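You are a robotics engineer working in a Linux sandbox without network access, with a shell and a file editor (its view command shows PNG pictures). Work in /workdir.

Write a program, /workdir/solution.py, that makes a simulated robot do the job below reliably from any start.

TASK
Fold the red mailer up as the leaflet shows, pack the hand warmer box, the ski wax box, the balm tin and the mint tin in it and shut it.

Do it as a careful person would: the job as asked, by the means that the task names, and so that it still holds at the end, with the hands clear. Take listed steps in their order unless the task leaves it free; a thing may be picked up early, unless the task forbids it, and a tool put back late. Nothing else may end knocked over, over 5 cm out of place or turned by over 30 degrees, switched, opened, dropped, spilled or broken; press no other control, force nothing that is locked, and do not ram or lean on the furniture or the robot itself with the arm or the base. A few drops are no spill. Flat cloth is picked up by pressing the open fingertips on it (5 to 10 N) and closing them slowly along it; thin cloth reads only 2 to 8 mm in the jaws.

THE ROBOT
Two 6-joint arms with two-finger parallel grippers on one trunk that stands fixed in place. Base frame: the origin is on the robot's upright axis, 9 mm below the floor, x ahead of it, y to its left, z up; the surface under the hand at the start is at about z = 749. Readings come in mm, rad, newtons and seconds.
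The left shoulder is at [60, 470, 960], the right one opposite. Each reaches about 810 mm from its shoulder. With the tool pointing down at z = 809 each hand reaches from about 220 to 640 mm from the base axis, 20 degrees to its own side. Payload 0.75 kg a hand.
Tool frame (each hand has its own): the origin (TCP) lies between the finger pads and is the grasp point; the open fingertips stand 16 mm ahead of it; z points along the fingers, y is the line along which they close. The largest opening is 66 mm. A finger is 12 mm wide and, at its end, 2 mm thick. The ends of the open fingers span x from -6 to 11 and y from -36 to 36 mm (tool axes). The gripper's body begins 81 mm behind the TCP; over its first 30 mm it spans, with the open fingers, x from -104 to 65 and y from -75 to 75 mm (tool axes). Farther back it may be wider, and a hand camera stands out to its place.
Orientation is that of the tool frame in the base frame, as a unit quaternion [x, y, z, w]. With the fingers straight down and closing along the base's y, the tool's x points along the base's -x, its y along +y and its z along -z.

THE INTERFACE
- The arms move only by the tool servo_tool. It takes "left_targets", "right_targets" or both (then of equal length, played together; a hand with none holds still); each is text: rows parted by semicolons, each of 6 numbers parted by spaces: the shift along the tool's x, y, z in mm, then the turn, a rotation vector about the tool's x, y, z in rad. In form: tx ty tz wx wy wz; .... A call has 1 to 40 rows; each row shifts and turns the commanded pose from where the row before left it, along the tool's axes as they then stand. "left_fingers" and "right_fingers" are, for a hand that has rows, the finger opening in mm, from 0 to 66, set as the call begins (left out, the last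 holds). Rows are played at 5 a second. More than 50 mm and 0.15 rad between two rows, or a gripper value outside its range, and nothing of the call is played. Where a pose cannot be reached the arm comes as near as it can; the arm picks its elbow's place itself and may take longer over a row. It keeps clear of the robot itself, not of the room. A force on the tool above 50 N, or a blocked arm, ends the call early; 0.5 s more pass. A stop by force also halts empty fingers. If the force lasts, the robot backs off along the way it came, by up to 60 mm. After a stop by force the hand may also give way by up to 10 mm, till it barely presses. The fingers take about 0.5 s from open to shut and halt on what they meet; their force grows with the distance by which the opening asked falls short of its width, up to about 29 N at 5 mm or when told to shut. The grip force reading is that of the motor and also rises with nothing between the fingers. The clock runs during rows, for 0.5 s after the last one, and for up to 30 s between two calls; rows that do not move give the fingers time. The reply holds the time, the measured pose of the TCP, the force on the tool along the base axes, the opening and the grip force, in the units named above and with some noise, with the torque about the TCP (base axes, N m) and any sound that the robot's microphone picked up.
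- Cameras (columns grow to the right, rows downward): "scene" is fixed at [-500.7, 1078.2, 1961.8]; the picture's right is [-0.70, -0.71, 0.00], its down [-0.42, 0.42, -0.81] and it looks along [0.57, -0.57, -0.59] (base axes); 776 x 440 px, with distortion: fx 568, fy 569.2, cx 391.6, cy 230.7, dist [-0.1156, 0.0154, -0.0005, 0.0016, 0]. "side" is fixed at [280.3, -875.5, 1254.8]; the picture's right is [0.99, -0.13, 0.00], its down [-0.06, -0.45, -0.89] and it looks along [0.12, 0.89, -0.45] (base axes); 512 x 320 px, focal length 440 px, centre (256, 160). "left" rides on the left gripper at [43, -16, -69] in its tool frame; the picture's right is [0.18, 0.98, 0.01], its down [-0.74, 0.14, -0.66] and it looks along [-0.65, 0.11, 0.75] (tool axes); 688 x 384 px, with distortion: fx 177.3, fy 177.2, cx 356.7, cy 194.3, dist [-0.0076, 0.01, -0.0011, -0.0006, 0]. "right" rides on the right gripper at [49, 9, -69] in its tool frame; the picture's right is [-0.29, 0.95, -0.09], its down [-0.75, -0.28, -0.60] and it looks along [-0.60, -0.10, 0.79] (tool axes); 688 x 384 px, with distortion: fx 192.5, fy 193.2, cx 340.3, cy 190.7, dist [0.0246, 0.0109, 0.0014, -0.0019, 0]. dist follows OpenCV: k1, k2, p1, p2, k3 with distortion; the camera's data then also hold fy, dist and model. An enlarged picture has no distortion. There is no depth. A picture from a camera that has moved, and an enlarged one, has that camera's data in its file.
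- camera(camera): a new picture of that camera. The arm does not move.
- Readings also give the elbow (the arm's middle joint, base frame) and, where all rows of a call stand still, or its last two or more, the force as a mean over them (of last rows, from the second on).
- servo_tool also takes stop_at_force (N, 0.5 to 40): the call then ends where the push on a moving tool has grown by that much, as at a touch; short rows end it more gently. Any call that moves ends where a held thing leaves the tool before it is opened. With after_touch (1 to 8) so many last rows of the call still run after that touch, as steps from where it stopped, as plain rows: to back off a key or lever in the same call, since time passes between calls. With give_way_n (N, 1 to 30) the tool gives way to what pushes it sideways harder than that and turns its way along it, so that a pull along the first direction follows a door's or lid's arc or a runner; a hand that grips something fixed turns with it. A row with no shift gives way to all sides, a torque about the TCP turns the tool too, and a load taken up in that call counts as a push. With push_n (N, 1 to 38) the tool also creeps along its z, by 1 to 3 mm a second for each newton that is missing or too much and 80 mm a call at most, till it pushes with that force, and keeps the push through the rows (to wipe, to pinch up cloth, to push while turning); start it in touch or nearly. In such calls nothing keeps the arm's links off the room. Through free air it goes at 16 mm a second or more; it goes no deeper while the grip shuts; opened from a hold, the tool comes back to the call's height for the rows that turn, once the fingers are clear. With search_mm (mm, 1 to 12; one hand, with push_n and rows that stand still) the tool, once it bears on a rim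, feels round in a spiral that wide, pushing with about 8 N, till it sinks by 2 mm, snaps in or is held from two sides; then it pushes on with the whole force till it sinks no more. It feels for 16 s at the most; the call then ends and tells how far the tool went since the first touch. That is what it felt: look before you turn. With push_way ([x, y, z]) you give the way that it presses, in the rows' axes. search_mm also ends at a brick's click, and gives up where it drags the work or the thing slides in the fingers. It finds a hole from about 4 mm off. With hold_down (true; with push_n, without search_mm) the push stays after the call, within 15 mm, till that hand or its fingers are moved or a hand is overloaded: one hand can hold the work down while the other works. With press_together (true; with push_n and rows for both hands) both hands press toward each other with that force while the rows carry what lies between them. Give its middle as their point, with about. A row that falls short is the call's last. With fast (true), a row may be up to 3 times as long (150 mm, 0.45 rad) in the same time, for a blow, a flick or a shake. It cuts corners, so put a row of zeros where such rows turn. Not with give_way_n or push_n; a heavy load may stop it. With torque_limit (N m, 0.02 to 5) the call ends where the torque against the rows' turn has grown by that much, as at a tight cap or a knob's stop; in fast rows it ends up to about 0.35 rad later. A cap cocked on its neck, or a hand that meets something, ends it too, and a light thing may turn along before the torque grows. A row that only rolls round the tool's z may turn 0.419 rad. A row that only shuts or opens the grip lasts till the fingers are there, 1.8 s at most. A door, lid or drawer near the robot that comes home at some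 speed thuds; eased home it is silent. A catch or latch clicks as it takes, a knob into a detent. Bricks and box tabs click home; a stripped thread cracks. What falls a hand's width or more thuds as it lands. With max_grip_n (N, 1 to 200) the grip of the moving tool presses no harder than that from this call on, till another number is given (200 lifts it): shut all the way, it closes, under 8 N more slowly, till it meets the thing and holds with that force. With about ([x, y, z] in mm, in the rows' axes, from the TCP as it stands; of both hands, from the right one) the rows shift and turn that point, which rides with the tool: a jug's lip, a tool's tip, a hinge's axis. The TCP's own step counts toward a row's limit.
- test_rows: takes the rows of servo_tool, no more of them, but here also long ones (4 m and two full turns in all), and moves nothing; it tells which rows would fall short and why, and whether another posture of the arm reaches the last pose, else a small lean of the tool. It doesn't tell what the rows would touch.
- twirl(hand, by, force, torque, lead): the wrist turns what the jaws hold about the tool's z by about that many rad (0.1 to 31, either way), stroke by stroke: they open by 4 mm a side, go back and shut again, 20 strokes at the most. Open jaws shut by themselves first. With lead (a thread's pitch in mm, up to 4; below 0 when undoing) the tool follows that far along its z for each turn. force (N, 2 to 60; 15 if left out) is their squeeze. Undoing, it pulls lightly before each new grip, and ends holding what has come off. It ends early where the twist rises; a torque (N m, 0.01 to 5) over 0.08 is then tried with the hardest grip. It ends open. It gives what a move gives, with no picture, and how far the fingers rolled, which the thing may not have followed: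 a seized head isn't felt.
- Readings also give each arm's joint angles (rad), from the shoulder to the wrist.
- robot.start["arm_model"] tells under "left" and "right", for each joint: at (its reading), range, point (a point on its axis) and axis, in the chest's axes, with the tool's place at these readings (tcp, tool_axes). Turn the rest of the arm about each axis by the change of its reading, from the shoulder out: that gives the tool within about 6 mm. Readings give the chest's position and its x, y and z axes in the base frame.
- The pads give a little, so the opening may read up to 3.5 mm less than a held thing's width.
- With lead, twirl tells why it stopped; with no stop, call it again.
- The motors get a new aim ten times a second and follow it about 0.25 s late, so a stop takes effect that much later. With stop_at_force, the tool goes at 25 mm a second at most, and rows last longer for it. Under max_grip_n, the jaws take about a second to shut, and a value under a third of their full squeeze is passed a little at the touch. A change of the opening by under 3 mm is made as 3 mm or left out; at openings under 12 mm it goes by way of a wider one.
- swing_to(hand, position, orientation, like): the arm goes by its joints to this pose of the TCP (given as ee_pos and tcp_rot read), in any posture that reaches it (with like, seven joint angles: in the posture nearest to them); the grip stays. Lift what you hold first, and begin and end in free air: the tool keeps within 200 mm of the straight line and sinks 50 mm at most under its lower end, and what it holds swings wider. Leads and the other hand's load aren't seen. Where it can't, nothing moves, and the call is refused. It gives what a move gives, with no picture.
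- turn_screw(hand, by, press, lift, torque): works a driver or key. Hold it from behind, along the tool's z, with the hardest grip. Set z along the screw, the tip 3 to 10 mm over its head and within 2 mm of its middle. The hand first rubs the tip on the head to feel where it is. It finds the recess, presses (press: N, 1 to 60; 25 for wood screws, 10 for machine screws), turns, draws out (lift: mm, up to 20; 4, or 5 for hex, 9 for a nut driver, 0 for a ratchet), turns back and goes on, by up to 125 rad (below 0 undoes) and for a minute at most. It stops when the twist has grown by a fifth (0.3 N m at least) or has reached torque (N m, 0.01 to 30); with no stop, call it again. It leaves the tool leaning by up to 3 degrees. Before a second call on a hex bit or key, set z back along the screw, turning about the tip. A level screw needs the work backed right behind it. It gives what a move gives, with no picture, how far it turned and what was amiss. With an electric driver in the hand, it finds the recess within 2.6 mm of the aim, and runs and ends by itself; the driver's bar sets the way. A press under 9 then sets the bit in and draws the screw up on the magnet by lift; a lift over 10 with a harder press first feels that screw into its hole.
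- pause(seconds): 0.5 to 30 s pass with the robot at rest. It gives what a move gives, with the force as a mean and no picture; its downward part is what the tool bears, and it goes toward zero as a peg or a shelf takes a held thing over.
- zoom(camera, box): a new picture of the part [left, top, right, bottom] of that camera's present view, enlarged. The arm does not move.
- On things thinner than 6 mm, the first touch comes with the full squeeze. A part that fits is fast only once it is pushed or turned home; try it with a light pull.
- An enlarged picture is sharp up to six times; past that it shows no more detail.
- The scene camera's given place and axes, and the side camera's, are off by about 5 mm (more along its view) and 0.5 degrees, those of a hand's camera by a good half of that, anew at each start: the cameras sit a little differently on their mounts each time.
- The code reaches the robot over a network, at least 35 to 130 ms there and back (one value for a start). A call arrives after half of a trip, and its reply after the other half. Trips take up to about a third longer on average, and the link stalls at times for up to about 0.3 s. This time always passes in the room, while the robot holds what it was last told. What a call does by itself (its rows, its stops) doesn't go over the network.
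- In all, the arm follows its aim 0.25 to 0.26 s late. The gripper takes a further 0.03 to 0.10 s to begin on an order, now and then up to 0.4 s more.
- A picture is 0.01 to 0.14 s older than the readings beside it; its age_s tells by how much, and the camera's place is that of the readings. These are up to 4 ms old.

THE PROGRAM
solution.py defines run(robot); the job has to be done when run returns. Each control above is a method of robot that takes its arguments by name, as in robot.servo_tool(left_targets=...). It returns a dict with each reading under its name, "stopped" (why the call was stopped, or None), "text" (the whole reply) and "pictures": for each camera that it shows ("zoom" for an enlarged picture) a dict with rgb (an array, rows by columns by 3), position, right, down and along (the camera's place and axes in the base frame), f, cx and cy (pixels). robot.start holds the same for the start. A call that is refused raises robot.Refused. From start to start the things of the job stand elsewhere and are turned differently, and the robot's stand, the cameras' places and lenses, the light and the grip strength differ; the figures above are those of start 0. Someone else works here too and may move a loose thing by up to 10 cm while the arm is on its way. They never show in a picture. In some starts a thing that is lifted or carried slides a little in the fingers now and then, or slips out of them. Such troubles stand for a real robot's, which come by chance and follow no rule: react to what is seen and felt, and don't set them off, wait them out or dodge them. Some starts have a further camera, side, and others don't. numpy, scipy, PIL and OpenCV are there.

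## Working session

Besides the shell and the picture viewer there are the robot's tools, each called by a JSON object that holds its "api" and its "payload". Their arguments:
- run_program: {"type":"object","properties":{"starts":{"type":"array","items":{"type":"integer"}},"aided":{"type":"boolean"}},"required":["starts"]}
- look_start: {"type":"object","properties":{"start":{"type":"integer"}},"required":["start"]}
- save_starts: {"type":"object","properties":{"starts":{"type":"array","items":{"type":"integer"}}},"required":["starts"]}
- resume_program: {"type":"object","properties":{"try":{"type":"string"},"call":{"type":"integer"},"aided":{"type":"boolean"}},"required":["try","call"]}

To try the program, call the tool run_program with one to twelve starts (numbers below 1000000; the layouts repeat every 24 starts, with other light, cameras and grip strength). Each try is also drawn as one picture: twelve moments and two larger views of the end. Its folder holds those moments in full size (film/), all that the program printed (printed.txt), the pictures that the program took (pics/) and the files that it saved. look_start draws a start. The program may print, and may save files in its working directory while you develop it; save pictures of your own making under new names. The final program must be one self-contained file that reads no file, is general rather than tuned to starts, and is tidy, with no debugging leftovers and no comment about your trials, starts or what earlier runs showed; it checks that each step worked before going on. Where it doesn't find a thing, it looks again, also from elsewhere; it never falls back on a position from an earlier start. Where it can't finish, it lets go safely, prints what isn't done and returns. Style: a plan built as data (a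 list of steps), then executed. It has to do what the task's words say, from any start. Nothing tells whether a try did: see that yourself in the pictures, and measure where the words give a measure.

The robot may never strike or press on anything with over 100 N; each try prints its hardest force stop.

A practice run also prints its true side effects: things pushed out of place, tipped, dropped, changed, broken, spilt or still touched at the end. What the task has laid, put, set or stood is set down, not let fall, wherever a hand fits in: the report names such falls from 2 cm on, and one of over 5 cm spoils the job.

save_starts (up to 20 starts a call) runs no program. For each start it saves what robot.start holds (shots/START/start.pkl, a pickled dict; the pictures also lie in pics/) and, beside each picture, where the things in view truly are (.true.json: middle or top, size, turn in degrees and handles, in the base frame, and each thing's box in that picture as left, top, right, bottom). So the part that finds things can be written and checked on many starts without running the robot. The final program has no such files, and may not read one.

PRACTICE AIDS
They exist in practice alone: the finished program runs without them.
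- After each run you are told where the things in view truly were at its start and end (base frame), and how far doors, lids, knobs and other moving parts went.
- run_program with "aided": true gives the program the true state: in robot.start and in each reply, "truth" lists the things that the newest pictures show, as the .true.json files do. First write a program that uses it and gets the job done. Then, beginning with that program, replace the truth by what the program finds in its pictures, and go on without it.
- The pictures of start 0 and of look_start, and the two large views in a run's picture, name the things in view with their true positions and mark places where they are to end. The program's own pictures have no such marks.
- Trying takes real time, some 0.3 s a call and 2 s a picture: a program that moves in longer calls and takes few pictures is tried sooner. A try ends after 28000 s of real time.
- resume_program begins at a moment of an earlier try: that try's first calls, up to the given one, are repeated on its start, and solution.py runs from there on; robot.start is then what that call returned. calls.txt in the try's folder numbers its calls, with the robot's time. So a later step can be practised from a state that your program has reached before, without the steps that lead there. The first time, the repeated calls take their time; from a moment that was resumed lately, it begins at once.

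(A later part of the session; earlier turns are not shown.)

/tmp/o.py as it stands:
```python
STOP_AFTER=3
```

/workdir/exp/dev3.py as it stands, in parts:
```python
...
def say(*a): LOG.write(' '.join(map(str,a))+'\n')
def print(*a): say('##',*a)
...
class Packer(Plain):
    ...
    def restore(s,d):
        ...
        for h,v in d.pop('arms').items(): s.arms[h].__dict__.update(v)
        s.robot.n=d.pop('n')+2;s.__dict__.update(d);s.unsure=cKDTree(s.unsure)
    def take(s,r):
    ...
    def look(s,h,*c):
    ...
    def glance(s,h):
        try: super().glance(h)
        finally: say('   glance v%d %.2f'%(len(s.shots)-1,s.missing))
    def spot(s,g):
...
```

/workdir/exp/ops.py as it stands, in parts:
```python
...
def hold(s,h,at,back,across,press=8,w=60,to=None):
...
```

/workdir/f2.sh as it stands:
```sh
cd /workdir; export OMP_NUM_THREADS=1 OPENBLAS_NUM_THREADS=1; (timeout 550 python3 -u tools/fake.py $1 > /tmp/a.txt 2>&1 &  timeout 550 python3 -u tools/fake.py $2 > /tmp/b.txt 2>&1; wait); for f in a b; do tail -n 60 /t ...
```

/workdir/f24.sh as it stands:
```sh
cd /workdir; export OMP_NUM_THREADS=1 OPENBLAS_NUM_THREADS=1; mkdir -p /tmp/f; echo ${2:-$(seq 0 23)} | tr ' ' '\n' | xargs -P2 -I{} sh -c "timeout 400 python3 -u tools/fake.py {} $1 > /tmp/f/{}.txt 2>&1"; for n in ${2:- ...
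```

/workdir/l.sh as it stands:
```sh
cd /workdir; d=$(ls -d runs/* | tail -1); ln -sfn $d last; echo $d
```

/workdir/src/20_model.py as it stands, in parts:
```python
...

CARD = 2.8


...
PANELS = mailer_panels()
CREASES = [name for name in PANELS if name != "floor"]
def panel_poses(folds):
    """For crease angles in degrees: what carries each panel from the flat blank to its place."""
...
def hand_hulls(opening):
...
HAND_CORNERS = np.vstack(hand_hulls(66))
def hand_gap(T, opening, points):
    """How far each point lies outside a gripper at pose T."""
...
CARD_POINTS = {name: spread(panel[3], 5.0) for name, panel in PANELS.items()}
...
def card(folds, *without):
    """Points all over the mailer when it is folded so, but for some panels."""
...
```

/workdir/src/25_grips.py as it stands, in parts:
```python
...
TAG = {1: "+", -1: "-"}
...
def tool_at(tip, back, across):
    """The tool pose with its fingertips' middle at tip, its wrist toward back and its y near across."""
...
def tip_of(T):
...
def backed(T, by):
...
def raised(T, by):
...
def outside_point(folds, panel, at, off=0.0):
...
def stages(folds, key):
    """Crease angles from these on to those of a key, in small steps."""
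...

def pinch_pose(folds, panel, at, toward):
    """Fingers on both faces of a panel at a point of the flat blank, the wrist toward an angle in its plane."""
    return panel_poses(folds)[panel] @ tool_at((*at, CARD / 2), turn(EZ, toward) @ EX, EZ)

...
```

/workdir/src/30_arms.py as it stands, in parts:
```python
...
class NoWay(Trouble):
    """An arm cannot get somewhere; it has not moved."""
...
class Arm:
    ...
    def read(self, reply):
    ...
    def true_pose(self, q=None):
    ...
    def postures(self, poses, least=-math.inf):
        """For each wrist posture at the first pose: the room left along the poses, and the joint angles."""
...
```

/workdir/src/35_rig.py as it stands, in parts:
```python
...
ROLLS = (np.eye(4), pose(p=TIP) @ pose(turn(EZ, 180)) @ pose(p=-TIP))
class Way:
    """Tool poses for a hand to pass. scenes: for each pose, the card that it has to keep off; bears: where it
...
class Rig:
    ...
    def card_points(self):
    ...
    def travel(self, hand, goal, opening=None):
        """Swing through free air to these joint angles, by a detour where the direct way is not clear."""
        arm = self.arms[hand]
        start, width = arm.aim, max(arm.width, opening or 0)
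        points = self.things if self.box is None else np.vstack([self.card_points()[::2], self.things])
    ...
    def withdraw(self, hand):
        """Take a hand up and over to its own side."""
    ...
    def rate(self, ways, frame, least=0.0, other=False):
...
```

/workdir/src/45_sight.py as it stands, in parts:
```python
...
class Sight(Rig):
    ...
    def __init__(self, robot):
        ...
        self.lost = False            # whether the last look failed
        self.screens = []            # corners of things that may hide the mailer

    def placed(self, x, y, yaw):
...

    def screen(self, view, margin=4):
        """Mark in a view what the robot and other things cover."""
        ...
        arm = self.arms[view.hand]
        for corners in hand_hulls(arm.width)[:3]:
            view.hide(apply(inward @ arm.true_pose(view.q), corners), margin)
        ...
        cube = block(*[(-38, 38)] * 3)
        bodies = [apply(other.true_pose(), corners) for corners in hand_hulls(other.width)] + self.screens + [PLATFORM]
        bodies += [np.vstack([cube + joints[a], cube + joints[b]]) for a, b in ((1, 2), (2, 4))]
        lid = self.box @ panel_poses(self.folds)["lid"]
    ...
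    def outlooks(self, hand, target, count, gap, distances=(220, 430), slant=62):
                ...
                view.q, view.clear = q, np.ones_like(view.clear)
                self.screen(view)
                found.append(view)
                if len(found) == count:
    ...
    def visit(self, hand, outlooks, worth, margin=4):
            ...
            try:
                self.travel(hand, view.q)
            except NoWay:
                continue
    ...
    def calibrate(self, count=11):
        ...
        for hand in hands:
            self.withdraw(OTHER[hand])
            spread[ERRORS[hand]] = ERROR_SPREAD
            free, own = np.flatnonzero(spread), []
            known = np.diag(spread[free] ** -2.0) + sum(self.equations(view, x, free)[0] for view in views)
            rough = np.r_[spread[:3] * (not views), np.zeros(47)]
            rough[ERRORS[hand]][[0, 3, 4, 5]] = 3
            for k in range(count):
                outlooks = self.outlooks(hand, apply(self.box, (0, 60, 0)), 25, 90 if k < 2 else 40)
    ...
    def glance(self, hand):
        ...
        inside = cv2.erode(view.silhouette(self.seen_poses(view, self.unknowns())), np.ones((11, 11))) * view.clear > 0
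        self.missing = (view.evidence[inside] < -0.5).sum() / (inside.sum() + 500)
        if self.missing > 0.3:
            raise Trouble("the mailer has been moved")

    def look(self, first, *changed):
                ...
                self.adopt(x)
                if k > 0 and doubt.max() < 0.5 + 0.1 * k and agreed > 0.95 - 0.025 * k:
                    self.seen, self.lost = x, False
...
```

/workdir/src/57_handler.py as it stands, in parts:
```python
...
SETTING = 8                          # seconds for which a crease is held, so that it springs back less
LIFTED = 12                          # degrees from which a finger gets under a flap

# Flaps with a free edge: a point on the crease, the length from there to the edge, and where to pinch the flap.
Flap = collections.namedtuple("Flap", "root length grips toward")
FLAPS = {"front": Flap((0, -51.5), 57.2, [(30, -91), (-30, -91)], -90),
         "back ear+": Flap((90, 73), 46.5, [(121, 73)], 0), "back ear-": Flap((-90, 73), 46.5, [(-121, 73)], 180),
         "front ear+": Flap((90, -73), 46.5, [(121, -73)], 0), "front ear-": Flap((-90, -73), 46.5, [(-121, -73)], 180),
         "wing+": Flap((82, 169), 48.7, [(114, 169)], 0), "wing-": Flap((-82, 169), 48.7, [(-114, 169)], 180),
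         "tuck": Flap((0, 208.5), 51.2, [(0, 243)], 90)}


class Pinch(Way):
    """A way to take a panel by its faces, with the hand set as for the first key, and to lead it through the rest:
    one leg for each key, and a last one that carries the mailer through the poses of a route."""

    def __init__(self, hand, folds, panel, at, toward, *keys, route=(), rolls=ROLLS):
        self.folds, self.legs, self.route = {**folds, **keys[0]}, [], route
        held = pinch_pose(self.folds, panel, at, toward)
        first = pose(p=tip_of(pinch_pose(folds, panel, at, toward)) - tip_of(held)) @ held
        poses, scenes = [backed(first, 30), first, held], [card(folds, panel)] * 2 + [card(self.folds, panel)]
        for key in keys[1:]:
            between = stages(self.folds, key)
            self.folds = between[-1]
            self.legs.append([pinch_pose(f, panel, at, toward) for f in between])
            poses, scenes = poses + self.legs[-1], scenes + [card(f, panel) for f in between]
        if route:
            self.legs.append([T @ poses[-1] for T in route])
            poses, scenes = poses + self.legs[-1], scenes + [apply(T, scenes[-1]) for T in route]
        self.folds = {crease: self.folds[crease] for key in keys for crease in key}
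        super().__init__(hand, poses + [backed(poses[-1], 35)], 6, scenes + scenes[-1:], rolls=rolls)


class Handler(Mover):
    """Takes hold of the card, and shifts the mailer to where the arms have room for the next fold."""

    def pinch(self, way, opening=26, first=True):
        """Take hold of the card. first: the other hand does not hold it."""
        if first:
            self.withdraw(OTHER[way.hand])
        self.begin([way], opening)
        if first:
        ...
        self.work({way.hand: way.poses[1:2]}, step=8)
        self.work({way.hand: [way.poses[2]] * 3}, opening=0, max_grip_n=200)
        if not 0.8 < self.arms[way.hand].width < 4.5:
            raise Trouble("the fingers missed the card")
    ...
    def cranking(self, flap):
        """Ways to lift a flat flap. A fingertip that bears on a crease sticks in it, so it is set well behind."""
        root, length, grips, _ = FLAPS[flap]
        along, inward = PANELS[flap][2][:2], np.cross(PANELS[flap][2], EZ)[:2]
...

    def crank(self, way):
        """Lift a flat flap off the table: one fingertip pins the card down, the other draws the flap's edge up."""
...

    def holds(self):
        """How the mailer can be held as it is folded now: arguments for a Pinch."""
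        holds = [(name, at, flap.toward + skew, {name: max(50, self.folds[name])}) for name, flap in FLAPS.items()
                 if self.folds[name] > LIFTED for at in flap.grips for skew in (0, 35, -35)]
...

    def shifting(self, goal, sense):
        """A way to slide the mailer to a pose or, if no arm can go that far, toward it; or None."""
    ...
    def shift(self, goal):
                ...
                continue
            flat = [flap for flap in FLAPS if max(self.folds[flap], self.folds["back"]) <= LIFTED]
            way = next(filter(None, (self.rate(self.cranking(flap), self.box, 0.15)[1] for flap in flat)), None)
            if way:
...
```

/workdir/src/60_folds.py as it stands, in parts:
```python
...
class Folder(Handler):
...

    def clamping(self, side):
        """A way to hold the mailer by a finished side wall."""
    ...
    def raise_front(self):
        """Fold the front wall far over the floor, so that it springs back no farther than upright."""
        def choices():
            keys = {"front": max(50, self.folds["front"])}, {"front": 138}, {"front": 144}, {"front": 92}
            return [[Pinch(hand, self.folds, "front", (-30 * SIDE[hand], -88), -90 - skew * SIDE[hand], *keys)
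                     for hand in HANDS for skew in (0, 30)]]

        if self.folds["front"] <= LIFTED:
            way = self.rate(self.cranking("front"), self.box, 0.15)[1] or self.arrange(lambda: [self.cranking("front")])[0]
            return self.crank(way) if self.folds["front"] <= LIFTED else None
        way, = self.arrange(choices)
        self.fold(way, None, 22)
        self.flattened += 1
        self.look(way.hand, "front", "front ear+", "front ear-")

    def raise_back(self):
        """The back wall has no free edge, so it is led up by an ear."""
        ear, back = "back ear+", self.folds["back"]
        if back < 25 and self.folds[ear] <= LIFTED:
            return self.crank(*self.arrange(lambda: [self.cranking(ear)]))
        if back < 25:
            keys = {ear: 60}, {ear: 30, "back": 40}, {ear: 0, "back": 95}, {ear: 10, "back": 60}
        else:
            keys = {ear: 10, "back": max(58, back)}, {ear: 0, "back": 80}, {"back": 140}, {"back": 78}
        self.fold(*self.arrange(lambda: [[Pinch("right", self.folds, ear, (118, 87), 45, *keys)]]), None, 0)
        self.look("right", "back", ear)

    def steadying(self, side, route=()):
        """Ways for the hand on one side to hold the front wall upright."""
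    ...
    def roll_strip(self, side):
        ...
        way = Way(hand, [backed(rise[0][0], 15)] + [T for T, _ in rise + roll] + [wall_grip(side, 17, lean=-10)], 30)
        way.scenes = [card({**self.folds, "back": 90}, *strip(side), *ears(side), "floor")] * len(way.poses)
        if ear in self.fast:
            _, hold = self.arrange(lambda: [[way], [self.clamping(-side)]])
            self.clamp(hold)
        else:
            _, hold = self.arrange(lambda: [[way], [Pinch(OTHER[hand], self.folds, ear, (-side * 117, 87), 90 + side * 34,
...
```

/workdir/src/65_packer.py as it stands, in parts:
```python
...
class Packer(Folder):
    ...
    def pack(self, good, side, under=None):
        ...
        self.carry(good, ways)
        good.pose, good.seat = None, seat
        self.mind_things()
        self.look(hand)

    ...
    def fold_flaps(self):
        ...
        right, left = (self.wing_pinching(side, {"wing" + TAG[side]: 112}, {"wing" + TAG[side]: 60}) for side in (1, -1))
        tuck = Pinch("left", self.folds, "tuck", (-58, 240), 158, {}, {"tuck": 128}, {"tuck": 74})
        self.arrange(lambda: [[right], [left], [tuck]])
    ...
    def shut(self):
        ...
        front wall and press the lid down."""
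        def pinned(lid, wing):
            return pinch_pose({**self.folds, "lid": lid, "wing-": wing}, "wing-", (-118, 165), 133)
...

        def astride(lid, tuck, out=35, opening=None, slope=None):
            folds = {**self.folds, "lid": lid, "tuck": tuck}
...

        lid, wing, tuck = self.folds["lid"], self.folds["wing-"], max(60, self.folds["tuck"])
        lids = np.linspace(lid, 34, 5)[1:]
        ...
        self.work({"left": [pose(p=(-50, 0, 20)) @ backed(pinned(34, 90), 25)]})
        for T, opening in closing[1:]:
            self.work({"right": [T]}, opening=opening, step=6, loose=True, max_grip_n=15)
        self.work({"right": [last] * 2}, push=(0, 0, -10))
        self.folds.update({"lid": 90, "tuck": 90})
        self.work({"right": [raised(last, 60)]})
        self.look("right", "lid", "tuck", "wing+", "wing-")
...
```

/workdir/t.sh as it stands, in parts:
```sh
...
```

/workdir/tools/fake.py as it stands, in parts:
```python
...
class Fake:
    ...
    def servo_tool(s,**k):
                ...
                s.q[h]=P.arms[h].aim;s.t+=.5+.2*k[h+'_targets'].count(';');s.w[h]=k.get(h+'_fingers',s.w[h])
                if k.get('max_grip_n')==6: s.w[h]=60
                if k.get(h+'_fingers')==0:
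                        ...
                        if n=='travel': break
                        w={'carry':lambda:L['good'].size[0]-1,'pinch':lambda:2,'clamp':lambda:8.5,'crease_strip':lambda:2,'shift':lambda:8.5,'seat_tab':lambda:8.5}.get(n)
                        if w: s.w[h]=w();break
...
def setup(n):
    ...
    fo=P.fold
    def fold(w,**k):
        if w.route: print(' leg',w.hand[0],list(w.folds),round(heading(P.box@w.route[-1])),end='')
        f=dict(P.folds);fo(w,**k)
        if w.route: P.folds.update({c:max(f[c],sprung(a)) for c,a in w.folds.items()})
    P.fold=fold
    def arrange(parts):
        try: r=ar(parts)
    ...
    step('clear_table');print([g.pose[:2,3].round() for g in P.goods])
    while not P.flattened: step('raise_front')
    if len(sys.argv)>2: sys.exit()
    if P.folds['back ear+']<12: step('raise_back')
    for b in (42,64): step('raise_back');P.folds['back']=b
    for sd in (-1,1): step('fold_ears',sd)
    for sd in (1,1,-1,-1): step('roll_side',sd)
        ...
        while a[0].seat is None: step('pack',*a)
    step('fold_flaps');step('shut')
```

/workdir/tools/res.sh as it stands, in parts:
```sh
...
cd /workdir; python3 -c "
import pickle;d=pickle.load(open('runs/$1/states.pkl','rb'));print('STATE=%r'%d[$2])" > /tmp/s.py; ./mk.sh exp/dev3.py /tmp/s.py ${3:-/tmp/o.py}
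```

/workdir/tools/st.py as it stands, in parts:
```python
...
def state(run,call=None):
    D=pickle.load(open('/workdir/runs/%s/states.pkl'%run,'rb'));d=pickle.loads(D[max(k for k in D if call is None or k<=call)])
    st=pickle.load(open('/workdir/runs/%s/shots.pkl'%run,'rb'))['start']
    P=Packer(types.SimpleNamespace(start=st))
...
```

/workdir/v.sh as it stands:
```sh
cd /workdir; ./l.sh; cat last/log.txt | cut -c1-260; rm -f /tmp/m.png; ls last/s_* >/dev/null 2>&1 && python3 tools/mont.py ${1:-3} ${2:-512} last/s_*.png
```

```bash
cd /workdir && ./w.sh 062 14 858 | cut -c1-110 | head -50; ./t.sh <<'E'
P=state('062_start14',902)
print({k:round(v) for k,v in P.folds.items()})
ps=parts(P,P.shut)
for w in ps: print('   ',limits(P,w[0]),P.rate(w,P.box,-2)[0]);why(P,w[0])
print(P.standing(P.box,card(P.folds),cKDTree(P.things)))
E
```

```text
== 14
# fold_flaps c858 t1575 v122:6 cpu16 (390 -21 -100) d1,1,0 tuck=64 fe+=62/89 w+=58 w-=58
 pinch c866 l 0,0,0 w25.8 B=90
 c867 l 0,0,0 w2.3 
 lead_on c868 l 1,0,0 w2.3 d-56,-65,10 
 c870 l 0,0,-3 w26.2 d-56,-65,10 
# shift c871 t1603 v129:0 cpu1 (431 -97 -111) d1,0,-1 F=90
## While trying to shut the lid: the left hand finds no place to look from.
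## at [('shut', 1771), ('arrange', 1501), ('shift', 1463), ('look', 1924), ('look', 1008), ('visit', 879)] c87
 c875 l 2,1,-1 w66.0 d2,-3,1 lid=-2 tuck=48
# recover c902 t1656 v129:6 cpu16 (435 -98 -112) d1,1,0 tuck=49 fe+=89
 pinch c909 l 0,0,-1 w22.3 tuck=50
 c910 l 0,0,-1 w1.8 
 shut c913 l -2,2,2 w1.8 r -1,-1,-2 w0.0 d2,-6,-3 w+=115 w-=93
 c914 l 1,1,1 w1.8 r -3,-1,-1 w0.0 w+=84 w-=90
 c919 r 0,4,2 w60.7 B=91 lid=30 tuck=65
 c921 l 0,1,-3 w11.7 
 shut c922 l 1,-1,-1 w11.7 lid=28 tuck=70 w+=82 w-=82
 c923 r -2,1,5 w58.0 d0,6,2 tuck=84
 c924 r -2,3,7 w50.4 d0,8,2 tuck=109
 c925 r -2,4,10 w43.7 d0,10,2 tuck=123
 c926 r -4,5,11 w38.6 d1,12,3 tuck=136
 c927 r -4,3,9 w38.6 d1,25,2 tuck=133
 c928 r -4,2,9 w38.6 d0,32,3 tuck=130
 c929 r -2,1,6 w38.4 d0,44,1 lid=23 tuck=128 w+=63 w-=58
 c930 r -1,1,3 w50.6 d-1,48,2 lid=18 tuck=81 w-=57
 c931 r -2,1,3 w65.8 d-1,48,2 
 c932 r -2,1,2 w65.8 d-1,55,2 
 c933 r -7,5,14 w66.0 d4,57,0 lid=12
 c934 r -7,5,14 w66.0 d4,57,0 
 c935 r 2,2,2 w65.5 d0,60,0 tuck=70
# shut c958 t1755 v136:5 cpu11 (381 -82 -102) d1,0,0 lid=14 tuck=60 w+=64 w-=58
## While trying to shut the lid: there is no way to shift the mailer.
## at [('shut', 1771), ('arrange', 1501), ('shift', 1473)] c958
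## stop
{'front': 90, 'back': 89, 'lid': 1, 'tuck': 49, 'outer+': 90, 'top+': 90, 'inner+': 90, 'front ear+': 89, 'back ear+': 90, 'wing+': 57, 'outer-': 90, 'top-': 90, 'inner-': 90, 'front ear-': 90, 'back ear-': 90, 'wing-': 57}
    l n14 r0 sing 17@4 j1 18@13 reach 41@8 0.9121273827539931
  left roll 0 room 17 gaps [151, 126, 126, 125, 125, 125, 125, 125, 103, 80, 56, 33]
    r n17 r0 j1 34@2 sing 35@13 reach 56@0 0.9209675052644926
  right roll 0 room 34 gaps [202, 171, 172, 148, 129, 115, 105, 99, 103, 104, 97, 109, 121]
    r n10 r0 j5 29@9 sing 34@7 reach 181@5 | r0 sing 35@7 j1 48@9 j2 48@2 0.9763570045246215
  right roll 0 room 29 gaps [106, 106, 106, 106, 106, 106, 100, 94, 86, 77]
  right roll 0 room 35 gaps [106, 106, 106, 106, 106, 106, 100, 94, 86, 77]
1
```

```bash
cd /workdir; ./t.sh <<'E'
P=state('062_start14',902)
F={**P.folds,'tuck':62,'wing-':95,'wing+':110}
for at in ((-118,165),(-121,172),(-122,178),(-124,176)):
  for tw in (118,125,133):
    o=[]
    for roll in ROLLS:
        T=pinch_pose({**F,'lid':46},'wing-',at,tw)@roll;ps=panel_poses({**F,'lid':46})
        o.append(' '.join('%s %.0f'%(n,hand_gap(T,w,apply(ps[n],CARD_POINTS[n])).min()-1.4) for n,w in (('tuck',3),('tuck',14),('top-',14),('front',14)))+' tab %.0f'%apply(T,HAND_CORNERS)[:,2].min())
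    print(at,tw,' | '.join(o))
E
```

```text
(-118, 165) 118 tuck -4 tuck -5 top- 4 front 5 tab -1 | tuck -8 tuck -9 top- 6 front 8 tab 24
(-118, 165) 125 tuck 4 tuck 3 top- -0 front 0 tab -20 | tuck -1 tuck -1 top- 2 front 3 tab 12
(-118, 165) 133 tuck 13 tuck 13 top- -5 front -5 tab -41 | tuck 8 tuck 8 top- -3 front -3 tab -1
(-121, 172) 118 tuck -3 tuck -3 top- 8 front 8 tab 2 | tuck -6 tuck -7 top- 9 front 10 tab 27
(-121, 172) 125 tuck 5 tuck 4 top- 4 front 4 tab -17 | tuck 0 tuck 0 top- 6 front 7 tab 15
(-121, 172) 133 tuck 13 tuck 13 top- -0 front -0 tab -38 | tuck 9 tuck 8 top- 2 front 2 tab 2
(-122, 178) 118 tuck -3 tuck -3 top- 11 front 12 tab 6 | tuck -5 tuck -6 top- 13 front 14 tab 31
(-122, 178) 125 tuck 4 tuck 3 top- 8 front 9 tab -14 | tuck -0 tuck -0 top- 10 front 11 tab 19
(-122, 178) 133 tuck 11 tuck 11 top- 4 front 5 tab -35 | tuck 7 tuck 7 top- 6 front 6 tab 6
(-124, 176) 118 tuck -0 tuck -1 top- 9 front 9 tab 3 | tuck -4 tuck -5 top- 10 front 11 tab 28
(-124, 176) 125 tuck 6 tuck 6 top- 6 front 6 tab -17 | tuck 2 tuck 2 top- 7 front 8 tab 16
(-124, 176) 133 tuck 14 tuck 13 top- 2 front 2 tab -38 | tuck 10 tuck 9 top- 3 front 4 tab 3
```

```bash
cd /workdir && cat >> tools/st.py <<'E'
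def shots(run,idx,P=None):
    "views of a run, judged and screened as they were"
    S=pickle.load(open('/workdir/runs/%s/shots.pkl'%run,'rb'));P=P or state(run);V=[]
    for i in idx:
        sh=S['shots'][i];P.adopt(sh['x'])
        for h,(q,w) in sh['arms'].items(): P.arms[h].q,P.arms[h].width=q,w
        v=View({**sh['pic'],'rgb':cv2.imdecode(sh['png'],-1)},P.arms[sh['hand']]);P.screen(v);v.judge(*S['redness'][sh['hand']]);v.sh=sh;V.append(v)
    return P,V
def xtrue(v):
    x=v.sh['x'].copy();T=v.sh['off']@v.sh['tbox'];x[:3]=*T[:2,3],heading(T);x[FOLDS]=[v.sh['tfolds'][c] for c in CREASES];return x
def draw(P,V,x,cols=3,w=500,what='rgb'):
    ims=[]
    for v in V:
        poses=P.seen_poses(v,x);_,_,px,out=v.contour(poses);m=v.silhouette(poses);ys,xs=np.nonzero(m)
        im=(v.rgb*(0.5+0.5*v.clear[...,None]) if what=='rgb' else np.dstack([v.evidence*127+128]*3)).astype(np.uint8);im=cv2.resize(im,None,fx=4,fy=4,interpolation=cv2.INTER_CUBIC)
        if len(px):
            wrong=(v.sample(v.evidence,px[:,None]+out[:,None]*[[-2],[2]])*vec(-1,1)>0.5).any(-1);off=v.edges(px,out,2)
            for p,wr,o in zip(px,wrong,off): cv2.circle(im,tuple(((p+.5)*4).astype(int).tolist()),2,(0,0,255) if wr else (0,255,0) if abs(o)<1.5 else (255,255,0),-1)
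        c=int(xs.min()+xs.max())*2,int(ys.min()+ys.max())*2;r=int(max(np.ptp(xs),np.ptp(ys)*4/3))*2+50
        im=cv2.getRectSubPix(im,(2*r,r*3//2),c);ims.append(cv2.resize(im,(w,w*3//4),interpolation=cv2.INTER_AREA))
    ims+=[ims[0]*0]*(-len(ims)%cols);cv2.imwrite('/tmp/m.png',np.vstack([np.hstack(ims[i:i+cols]) for i in range(0,len(ims),cols)])[...,::-1])
E
./t.sh <<'E'
P,V=shots('062_start14',range(122,128));x=state('062_start14',858).unknowns()
for v in V: print(P.equations(v,x,[0],2)[2:],end=' ')
draw(P,V,x,3,460)
E
```

```text
(np.int64(218), np.int64(61)) (np.int64(296), np.int64(43)) (np.int64(136), np.int64(38)) (np.int64(210), np.int64(16)) (np.int64(197), np.int64(44)) (np.int64(246), np.int64(53)) 
```

View /tmp/m.png

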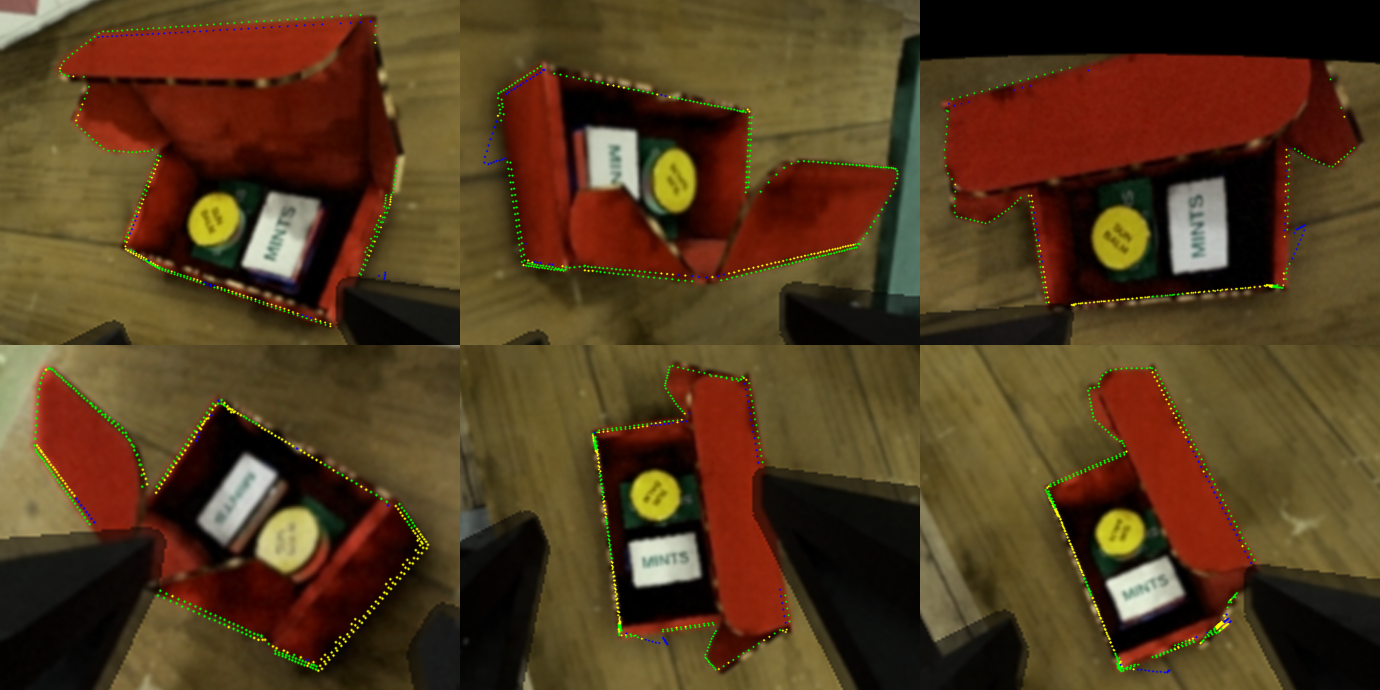

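```bash
cd /workdir && cat tools/ed.py && cp -r src src_v3 && python3 - <<'E'
exec(open('tools/ed.py').read())
# ---- grips
sub('25','''def pinch_pose(folds, panel, at, toward):''','''def pinch_pose(folds, panel, at, toward, thick=CARD):''')
sub('25','tool_at((*at, CARD / 2), turn','tool_at((*at, thick / 2), turn')
# ---- rig
sub('35','start, width = arm.aim, max(arm.width, opening or 0)','start, width = arm.aim, arm.width')
# ---- sight
sub('45','''        self.screens = []            # corners of things that may hide the mailer
''','''        self.contents = []           # for each thing that is packed, points on it in the mailer's frame
''')
sub('45','''        bodies = [apply(other.true_pose(), corners) for corners in hand_hulls(other.width)] + self.screens + [PLATFORM]
''','''        bodies = [apply(other.true_pose(), corners) for corners in hand_hulls(other.width)] + [PLATFORM]
        bodies += [apply(self.box, points) for points in self.contents]
''')
sub('45','''                self.travel(hand, view.q)
''','''                self.travel(hand, view.q, 66)
''')
sub('45','''        self.missing = (view.evidence[inside] < -0.5).sum() / (inside.sum() + 500)
        if self.missing > 0.3:
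''','''        if (view.evidence[inside] < -0.5).sum() > 0.3 * (inside.sum() + 500):
''')
sub('45','''            self.withdraw(OTHER[hand])
            self.grip(hand, 66)
            outlooks = self.outlooks(hand, self.card_points().mean(0), 20, 45 + 10 * k, (240 + 20 * k, 430))
            views.append(self.visit(hand, outlooks, lambda view: self.gain(view, x, free, known)))
''','''            try:
                self.withdraw(OTHER[hand])
                outlooks = self.outlooks(hand, self.card_points().mean(0), 20, 45 + 10 * k, (240 + 20 * k, 430))
                views.append(self.visit(hand, outlooks, lambda view: self.gain(view, x, free, known)))
            except NoWay:
                continue
''')
sub('45','if k > 0 and doubt.max()','if len(views) > 1 and doubt.max()')
sub('45','''        for corners in hand_hulls(arm.width)[:3]:''','''        for corners in hand_hulls(opening or arm.width)[:3]:''')
sub('45','def screen(self, view, margin=4):','def screen(self, view, margin=4, opening=None):')
sub('45','''                self.screen(view)
''','''                self.screen(view, opening=66)
''')
sub('50','''            self.withdraw(OTHER[hand])
            self.grip(hand, 66)
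            for x''','''            self.withdraw(OTHER[hand])
            for x''')
sub('50','''            self.withdraw(OTHER[hand])
            self.grip(hand, 66)
            outl''','''            self.withdraw(OTHER[hand])
            outl''')
# ---- handler
cut('57','''LIFTED = 12 ''','''class Handler(Mover)''','''LIFTED = 12                          # degrees from which a finger gets under a flap
RAISED = 25                          # degrees from which a hand gets round a wall

# Flaps with a free edge: a point on the crease, the way from there to the edge in degrees, and how far that is.
Flap = collections.namedtuple("Flap", "root toward length")
FLAPS = {"front ear+": Flap((90, -73), 0, 46.5), "front ear-": Flap((-90, -73), 180, 46.5),
         "back ear+": Flap((90, 73), 0, 46.5), "back ear-": Flap((-90, 73), 180, 46.5),
         "wing+": Flap((82, 169), 0, 48.7), "wing-": Flap((-82, 169), 180, 48.7), "tuck": Flap((0, 208.5), 90, 51.2)}


def from_edge(flap, by):
    return flap.root + turn(EZ, flap.toward)[:2, 0] * (flap.length - by)


class Pinch(Way):
    """A way to take a panel by its faces, with the hand set as for the first key, and to lead it through the rest:
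    one leg for each key, and a last one that carries the mailer through the poses of a route."""

    def __init__(self, hand, folds, panel, at, toward, *keys, route=(), rolls=ROLLS):
        wall = [name for name in CREASES if panel.startswith("outer") and name[-1] == panel[-1] and "wing" not in name]
        self.thick, self.route = WALL if wall else CARD, route
        self.folds = {crease: angle for key in keys for crease, angle in key.items()}
        self.stages = [[{**folds, **keys[0]}]]
        for key in keys[1:]:
            self.stages.append(stages(self.stages[-1][-1], key))
        (held,), *self.legs = [[pinch_pose(f, panel, at, toward, self.thick) for f in leg] for leg in self.stages]
        first = pose(p=tip_of(pinch_pose(folds, panel, at, toward, self.thick)) - tip_of(held)) @ held
        poses = sum(self.legs, [backed(first, 30), first, held])
        scenes = [card(f, panel, *wall) for f in sum(self.stages, [folds, folds])]
        if route:
            self.legs.append([T @ poses[-1] for T in route])
            poses, scenes = poses + self.legs[-1], scenes + [apply(T, scenes[-1]) for T in route]
        super().__init__(hand, poses + [backed(poses[-1], 35)], self.thick + 3, scenes + scenes[-1:], rolls=rolls)


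def by_side_wall(side, lean=25):
    """Arguments for a Pinch on a finished side wall."""
    return "outer" + TAG[side], (side * 134, -5), 90 - side * (90 + lean), {}


''')
sub('20','CARD = 2.8\n','CARD, WALL = 2.8, 9.6                # thickness of the card and of a finished side wall\n')
sub('57','''opening=0, max_grip_n=200)
        if not 0.8 < self.arms[way.hand].width < 4.5:''','''opening=0, max_grip_n=200 if way.thick == CARD else 20)
        if not 0.3 * way.thick < self.arms[way.hand].width < way.thick + 2:''')
cut('57','''        root, length, grips, _ = FLAPS[flap]''','''    def crank(self''','''        at = from_edge(FLAPS[flap], self.random.uniform(60, 62))
        around = card(self.folds, *[c for c, T in panel_poses(self.folds).items() if T[2, 2] > 0.98], flap, PANELS[flap][0])
        stances = [functools.partial(crank_pose, flap, at, lean) for lean in (0, 20, -20)]
        return [Way(hand, [stance(0, 66, 25), stance(0, 66), stance(CRANK, 66), stance(20, 66, 45)], 66, [around] * 4,
                    bears=(*at, 0), note=(flap, stance)) for hand in HANDS for stance in stances]

''')
cut('57','''        holds = [(name, at, flap.toward''','''    def shifting''','''        if "inner-" in self.fast:
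            return [by_side_wall(side, lean) for side in TAG for lean in (25, 40)]
        front = self.folds["front"]
        by_front = [("front", (x, -91), skew - 90, {"front": max(50, front)}) for x in (30, -30) for skew in (0, 35, -35)]
        by_flap = [(name, from_edge(flap, 16), flap.toward + skew, {name: max(50, self.folds[name])})
                   for name, flap in FLAPS.items() if self.folds[name] > LIFTED for skew in (0, 35, -35)]
        return by_front if front > 55 else by_flap + [(*hold, {"front": 90}) for hold in by_front if front > RAISED]

''')
sub('57','''            flat = [flap for flap in FLAPS if max(self.folds[flap], self.folds["back"]) <= LIFTED]
''','''            flat = [flap for flap in FLAPS if self.folds[flap] <= LIFTED
                    and self.folds["front" if "front" in flap else "back"] < RAISED]
''')
# ---- folds
cut('60','''    def clamping(self''','''    def steadying''','''    def lead_by_ear(self, wall, sides, angles, press=0):
        """Fold the front or back wall up by an ear. angles: of the ear and the wall; the crease sets at the third."""
        s = 1 if wall == "back" else -1
        way, = self.arrange(lambda: [[
            Pinch(hand, self.folds, ear, (side * 118, s * 87), 90 - side * (90 - s * 45), *[{ear: a, wall: b} for a, b in angles])
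            for side in sides for ear in [wall + " ear" + TAG[side]] for hand in HANDS]])
        self.fold(way, None, press)
        self.look(way.hand, *way.folds)

    def lift_wall(self, wall):
        """No finger gets under a flat wall, so first an ear is lifted, and then the wall by it."""
        def lifted():
            return [side for side in TAG if self.folds[wall + " ear" + TAG[side]] > LIFTED]

        def choices():
            return [self.cranking(wall + " ear+") + self.cranking(wall + " ear-")]

        if lifted():
            return self.lead_by_ear(wall, lifted(), ((60, self.folds[wall]), (30, 40), (0, 95), (10, 60)))
        way = self.rate(*choices(), self.box, 0.15)[1] or self.arrange(choices)[0]
        if not lifted():
            self.crank(way)

    def raise_front(self):
        """Fold the front wall far over the floor, so that it springs back no farther than upright."""
        def choices():
            keys = {"front": max(50, self.folds["front"])}, {"front": 138}, {"front": 144}, {"front": 92}
            return [[Pinch(hand, self.folds, "front", (-30 * SIDE[hand], -88), -90 - skew * SIDE[hand], *keys)
                     for hand in HANDS for skew in (0, 30)]]

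        if self.folds["front"] < RAISED:
            return self.lift_wall("front")
        way, = self.arrange(choices)
        self.fold(way, None, 22)
        self.flattened += 1
        self.look(way.hand, "front", "front ear+", "front ear-")

    def raise_back(self):
        if self.folds["back"] < RAISED:
            return self.lift_wall("back")
        self.lead_by_ear("back", TAG, ((10, max(58, self.folds["back"])), (0, 80), (0, 140), (0, 78)))

''')
sub('60','''            _, hold = self.arrange(lambda: [[way], [self.clamping(-side)]])
            self.clamp(hold)
''','''            _, hold = self.arrange(lambda: [[way], [Pinch(OTHER[hand], self.folds, *by_side_wall(-side))]])
            self.pinch(hold)
            self.work({hold.hand: hold.poses[2:3]}, push=(0, 0, -3))
''')
sub('60','''def lead_by_ear(self, wall, sides, angles, press=0):''','''def lead_by_ear(self, wall, sides, angles):''')
sub('60','self.fold(way, None, press)','self.fold(way, None, 0)')
# ---- packer
sub('65','''        good.pose, good.seat = None, seat
''','''        good.pose, good.seat = None, seat
        self.contents.append(apply(seat, good.points()))
''')
cut('65','''        def pinned(lid, wing):''','''        def astride''','''        def poked(folds, off=0):
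            return tool_at(outside_point(folds, "wing+", (118, 174), 2.5 + off), (0.8, 0, 0.6), EY)

''')
cut('65','''        lid, wing, tuck = self.folds["lid"]''','''        for T, opening in closing[1:]''','''        def choices():
            pin = Pinch("left", self.folds, "wing-", (-121, 177), 127, {}, {"wing-": 96, "wing+": 110}, {"lid": 43},
                        {"wing-": 92, "wing+": 90}, rolls=ROLLS[1:])
            pokes = [poked({**self.folds, "wing+": self.folds["wing+"] - 15}, 12)] + list(map(poked, sum(pin.stages, [])))
            return [[pin], [Way("right", pokes + [poked(pin.stages[-1][-1], 40)], 0, rolls=ROLLS[:1])], [close]]

        tuck = max(60, self.folds["tuck"])
        closing = ([astride(*angles) for angles in ((43, tuck), (45, tuck + 5), (47, 88), (50, 102), (53, 114), (60, 115),
                                                    (65, 113), (70, 106, 28))]
                   + [astride(a, 90, opening=opening, slope=slope)
                      for a, opening, slope in ((70, 50, 20), (70, 66, 20), (80, 66, 8), (90, 66, 0))])
        close = Way("right", [backed(closing[0][0], 35)] + [T for T, _ in closing], closing[0][1])
        pin, poke, _ = self.arrange(choices)
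        self.pinch(pin, 22)
        self.begin([poke])
        self.work({"left": pin.poses[2:-1], "right": poke.poses[1:-1]}, step=6, loose=True)
        self.work({"right": poke.poses[-1:]}, loose=True)
        self.folds.update(pin.folds)
        self.begin([close])
        self.work({"right": close.poses[1:2]}, step=6)
        self.let_go("left", 12, 25)
        self.work({"left": [pose(p=(-50, 0, 20)) @ pin.poses[-1]]})
''')
sub('65','''        self.work({"right": [last] * 2}, push''','''        self.work({"right": [close.poses[-1]] * 2}, push''')
sub('65','raised(last, 60)','raised(close.poses[-1], 60)')
s=open('exp/dev3.py').read().replace("say('   glance v%d %.2f'%(len(s.shots)-1,s.missing))","say('   glance v%d'%(len(s.shots)-1))").replace("s.__dict__.update(d);","s.__dict__.update(d);s.contents=[apply(g.seat,g.points()) for g in s.goods if g.seat is not None];");open('exp/dev3.py','w').write(s)
s=open('tools/fake.py').read()
s=s.replace("if k.get('max_grip_n')==6: s.w[h]=60","if k.get('max_grip_n')==11: s.w[h]=60").replace("'pinch':lambda:2,","'pinch':lambda:L['way'].thick-.8,").replace("def fold(w,**k):","def fold(w,*a,**k):").replace("fo(w,**k)","fo(w,*a,**k)").replace("sprung(a)","0.65*a-10")
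s=s.replace("""    while not P.flattened: step('raise_front')
""","""    while not P.flattened:
        step('raise_front')
        if P.folds['front']==60: P.folds['front']=47
    P.folds['front']=86
""").replace("""    if P.folds['back ear+']<12: step('raise_back')
    for b in (42,64): step('raise_back');P.folds['back']=b
""","""    while P.folds['back']<70: step('raise_back');P.folds['back']={60:47,78:73}.get(P.folds['back'],0)
""")
open('tools/fake.py','w').write(s)
E
tools/res.sh 062_start14 800; ./f2.sh 14 8
```

```text
def sub(f,a,b,n=1):
    import glob
    f=glob.glob('/workdir/src/'+f+'*')[0] if f[0].isdigit() else '/workdir/'+f
    s=open(f).read();assert s.count(a)>=1 and (n==0 or s.count(a)==n),(f,s.count(a),a[:60]);open(f,'w').write(s.replace(a,b))
def cut(f,a,b,new=''):
    import glob
    f=glob.glob('/workdir/src/'+f+'*')[0];s=open(f).read();i=s.index(a);j=s.index(b,i) if b else len(s);open(f,'w').write(s[:i]+new+s[j:])
clear_table [] ok t=62 cpu=1;[array([ 400., -410.]), array([ 280., -410.]), array([300., 410.]), array([400., 410.])];   crank front ear- left;raise_front [] ok t=77 cpu=0;   shift [412. -14.] -112; leg l ['front ear-'] -112[8.]  raise_front [] ok t=109 cpu=1;   shift [422.  16.] -67; leg l ['front'] -67[5.]  raise_front [] ok t=145 cpu=6;   shift [376. -83.] -93; leg r ['front'] -93[8.]     crank back ear+ right;raise_back [] ok t=177 cpu=3;   shift [375. -87.] -109; leg r ['front'] -109[8.]  raise_back [] ok t=208 cpu=1;   shift [394. -23.] -96; leg r ['front'] -96[6.]  raise_back [] ok t=245 cpu=11;[ 9. 10.]  fold_ears [-1] ok t=284 cpu=0;[10. 10.]  fold_ears [1] ok t=317 cpu=0;   shift [404. -28.] -80; leg r ['front'] -80[ 6. 10.]  roll_side [1] ok t=367 cpu=3;[2. 9.] ['r0 room -45 gap -15@8, r1 room 21 gap -3@12', 'l0 room 29 gap 7@5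, l1 room 29 gap 4@1'] roll_side [1] ok t=420 cpu=6;   shift [400. -19.] -99; leg r ['front'] -99[ 5. 10.]  roll_side [-1] ok t=476 cpu=4;[ 2. 10.] ['l0 room 25 gap -3@12, l1 room -40 gap -15@8', 'r0 room 35 gap 6@1, r1 room 35 gap 16@1'] roll_side [-1] ok t=525 cpu=6;[6.]  pack ['hand warmer box', -1] ok t=555 cpu=0;[10.]  pack ['ski wax box', 1] ok t=581 cpu=0;[10.]  pack ['balm tin', -1, 'hand warmer box'] ok t=609 cpu=0;[5.]  pack ['mint tin', 1, 'ski wax box'] ok t=637 cpu=0;[9. 5. 8.]  fold_flaps [] ok t=701 cpu=1;['l0 room -40 gap -12@13', 'r0 room 38 gap 66@14', 'r0 room 33 gap 68@10, r1 room -25 gap 68@10'];shut FAIL the mailer has no place where the arms have room [('shut', 81), ('arrange', 50), ('arrange', 200)];
clear_table [] ok t=48 cpu=1;[array([360., 410.]), array([ 440., -410.]), array([260., 410.]), array([ 333., -374.])];   crank front ear+ left;raise_front [] ok t=63 cpu=0;   shift [361. -63.] -54;   crank back ear+ right;   crank back ear- right;   crank wing+ right;   crank wing- right;   crank tuck right; leg r ['tuck'] -153 leg l ['back ear-'] -89 leg r ['back ear+'] -54[9.]  raise_front [] ok t=202 cpu=22;   shift [ 426. -150.] -94; leg r ['front'] -94[5.]  raise_front [] ok t=244 cpu=5;   shift [383. -68.] -109; leg r ['front'] -109[7.]  raise_back [] ok t=276 cpu=2;   shift [395. -24.] -95; leg r ['front'] -95[6.]  raise_back [] ok t=312 cpu=12;[10. 10.]  fold_ears [-1] ok t=354 cpu=0;[10. 10.]  fold_ears [1] ok t=387 cpu=0;   shift [401. -24.] -79; leg r ['front'] -79[ 6. 10.]  roll_side [1] ok t=437 cpu=4;[0. 9.] ['r0 room -46 gap -16@9, r1 room 20 gap -5@12', 'l0 room 29 gap 5@3, l1 room 29 gap -5@1'] roll_side [1] ok t=493 cpu=6;   shift [394. -22.] -96; leg r ['front'] -96[ 2. 10.]  roll_side [-1] ok t=552 cpu=9;[ 0. 10.] ['l0 room 23 gap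 -5@12, l1 room -44 gap -16@9', 'r0 room 36 gap -7@1, r1 room 36 gap 12@1'] roll_side [-1] ok t=607 cpu=6;[10.]  pack ['hand warmer box', -1] ok t=635 cpu=0;[10.]  pack ['ski wax box', 1] ok t=664 cpu=0;[10.]  pack ['balm tin', -1, 'hand warmer box'] ok t=692 cpu=0;[10.]  pack ['mint tin', 1, 'ski wax box'] ok t=719 cpu=0;['r0 room 19 gap 20@13', 'l0 room 14 gap 18@13', 'l0 room 17 gap -9@14, l1 room 17 gap -7@14'];fold_flaps FAIL the mailer has no place where the arms have room [('fold_flaps', 45), ('arrange', 50), ('arrange', 200)];
```

```bash
cd /workdir && cat >> tools/st.py <<'E'
def gaps(way,folds,skip=()):
    "nearest panels along a way, per roll"
    ps=panel_poses(folds)
    for r,roll in enumerate(way.rolls):
        L=sorted((hand_gap(T@roll,way.opening,apply(ps[n],CARD_POINTS[n])).min()-1.4,n,k) for k,T in enumerate(way.poses) for n in PANELS if n not in skip);b={}
        for v,n,k in L: b.setdefault(n,(v,k))
        print('  roll',r,', '.join('%s %.0f@%d'%(n,*v) for n,v in list(b.items())[:4]))
def bestplace(P,ps,n=1500,c=(420,-40,-100),s=(40,70,20)):
    "the placement with the most joint room"
    def m(at,least):
        w=99
        for ways in ps:
            if w>least: w=min(w,max(r for way in ways for roll in way.rolls for r,_ in P.arms[way.hand].postures(P.placed(*at)@way.dense@roll,least)))
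        return w
    b=(-60,vec(*c));rng=np.random.default_rng(0)
    for k in range(n):
        at=rng.normal(c,s) if k<n/2 else rng.normal(b[1],vec(*s)/6);v=m(at,b[0])
        if v>b[0]: b=(v,at)
    return b
E
./t.sh <<'E'
P=state('062_start14',516)
ps=parts(P,P.roll_strip,1);gaps(ps[0][0],{**P.folds,'back':90},strip(1)+ears(1)+['floor'])
P=state('062_start14',858)
ps=parts(P,P.shut)
for tw,L in ((127,43),(122,43),(127,40),(118,43)):
    ps[0]=[Pinch("left", P.folds, "wing-", (-121, 177), tw, {}, {"wing-": 96, "wing+": 110}, {"lid": L},{"wing-": 92, "wing+": 90}, rolls=ROLLS[1:])]
    v,at=bestplace(P,ps);print(tw,L,v,at,[limits(P,w[0],P.placed(*at)).split('|')[0] for w in ps])
E
```

```text
  roll 0 wing+ -15@8, front -6@12, lid 2@10, tuck 14@10
  roll 1 front -2@12, tuck 7@12, lid 9@12, wing+ 15@12
127 43 20.464021980252934 [ 466.5  -36.  -103.6] ['l n20 r0 j1 20@14 j5 21@19 sing 24@4', 'r n18 r0 sing 37@12 j1 39@12 reach 128@7 ', 'r n16 r0 j1 23@2 reach 27@0 sing 38@9 ']
122 43 24.352578579040085 [ 445.7  -26.6 -101.3] ['l n20 r0 j5 24@19 j1 24@14 plat 24@18', 'r n18 r0 sing 38@12 j1 39@12 reach 132@7 ', 'r n16 r0 j1 25@2 reach 31@0 sing 37@9 ']
127 40 22.733295320200114 [ 458.8  -41.  -105.3] ['l n20 r0 plat 23@19 j5 23@19 j1 23@14', 'r n18 r0 sing 36@11 j1 40@12 reach 138@7 ', 'r n16 r0 j1 26@2 reach 34@0 sing 39@10 ']
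118 43 27.559121305657694 [409.3 -16.6 -97.1] ['l n20 r0 j5 28@14 j1 28@16 plat 29@18 ', 'r n18 r0 sing 39@11 j1 41@12 reach 139@7 ', 'r n16 r0 j1 28@2 sing 34@10 reach 40@0 ']
```

```bash
cd /workdir && python3 - <<'E'
exec(open('tools/ed.py').read())
sub('60','*strip(side), *ears(side), "floor")]','*strip(side), *ears(side), "floor", "front")]')
sub('65','{"tuck": 128}, {"tuck": 74}','{"tuck": 116}, {"tuck": 64}')
cut('65','''            pin = Pinch("left", self.folds, "wing-"''','''        tuck = max(60''','''            keys = {}, {"wing-": 96, "wing+": 110}, {"lid": 43}, {"wing-": 92, "wing+": 90}
            pins = [Pinch("left", self.folds, "wing-", (-121, 177), toward, *keys, rolls=ROLLS[1:]) for toward in (122, 126, 130)]
            between = sum(pins[0].stages, [])
            pokes = [poked({**self.folds, "wing+": self.folds["wing+"] - 15}, 12), *map(poked, between), poked(between[-1], 40)]
            return [pins, [Way("right", pokes, 0, rolls=ROLLS[:1])], [close]]

''')
cut('57','''    def holds(self)''','''    def arrange''','''    def holds(self, flaps):
        """How the mailer can be held as it is folded now, or by these flaps: arguments for a Pinch."""
        if "inner-" in self.fast:
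            return [by_side_wall(side, lean) for side in TAG for lean in (25, 40)]
        front = self.folds["front"]
        by_front = [("front", (x, -91), skew - 90, {"front": max(50, front)}) for x in (30, -30) for skew in (0, 35, -35)]
        by_flap = [(name, from_edge(FLAPS[name], 16), FLAPS[name].toward + skew, {name: max(50, self.folds[name])})
                   for name in flaps for skew in (0, 35, -35)]
        return by_front if front > 55 else by_flap + [(*hold, {"front": 90}) for hold in by_front if front > RAISED]

    def shifting(self, routes, flaps):
        """A way to slide the mailer along one of these routes or, if no arm can go that far, a part of it; or None."""
        for share, route in itertools.product((1, 0.6, 0.3), routes):
            route = [inv(self.box) @ T for T in route[:math.ceil(share * len(route))]]
            ways = [Pinch(hand, self.folds, *hold, route=[raised(T, 3) for T in route] + route[-1:])
                    for hold in self.holds(flaps) for hand in HANDS]
            way = self.rate(ways, self.box, 0.2 * share)[1]
            if way:
                return way
        return None

    def shift(self, goal):
        """Slide the mailer to a pose by a flap; where none is to be had, lift one."""
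        sense = math.copysign(1, heading(inv(self.box) @ goal))
        for _ in range(12):
            routes = list(itertools.islice(self.routes(goal, sense), 10))
            way = self.shifting(routes, [flap for flap in FLAPS if self.folds[flap] > LIFTED])
            if way:
                end = self.box @ way.route[-1]
                self.fold(way)
                self.box = end
                self.look(way.hand, *way.folds)
                if np.allclose(end, goal):
                    return
                continue
            flat = [flap for flap in FLAPS if self.folds[flap] <= LIFTED
                    and self.folds["front" if "front" in flap else "back"] < RAISED]
            cranks = filter(None, (self.rate(self.cranking(flap), self.box, 0.15)[1] for flap in flat))
            way = next((way for way in cranks if self.shifting(routes, way.note[:1])), None)
            if way:
                self.crank(way)
            else:
                sense = -sense
        raise NoWay("there is no way to shift the mailer")

''')
s=open('tools/fake.py').read().replace("step('fold_flaps');","step('fold_flaps');P.folds['tuck']=56;");open('tools/fake.py','w').write(s)
E
tools/res.sh 062_start14 800; (./f24.sh x > /tmp/f24.txt 2>&1 &)
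```

```text
(no output)
```

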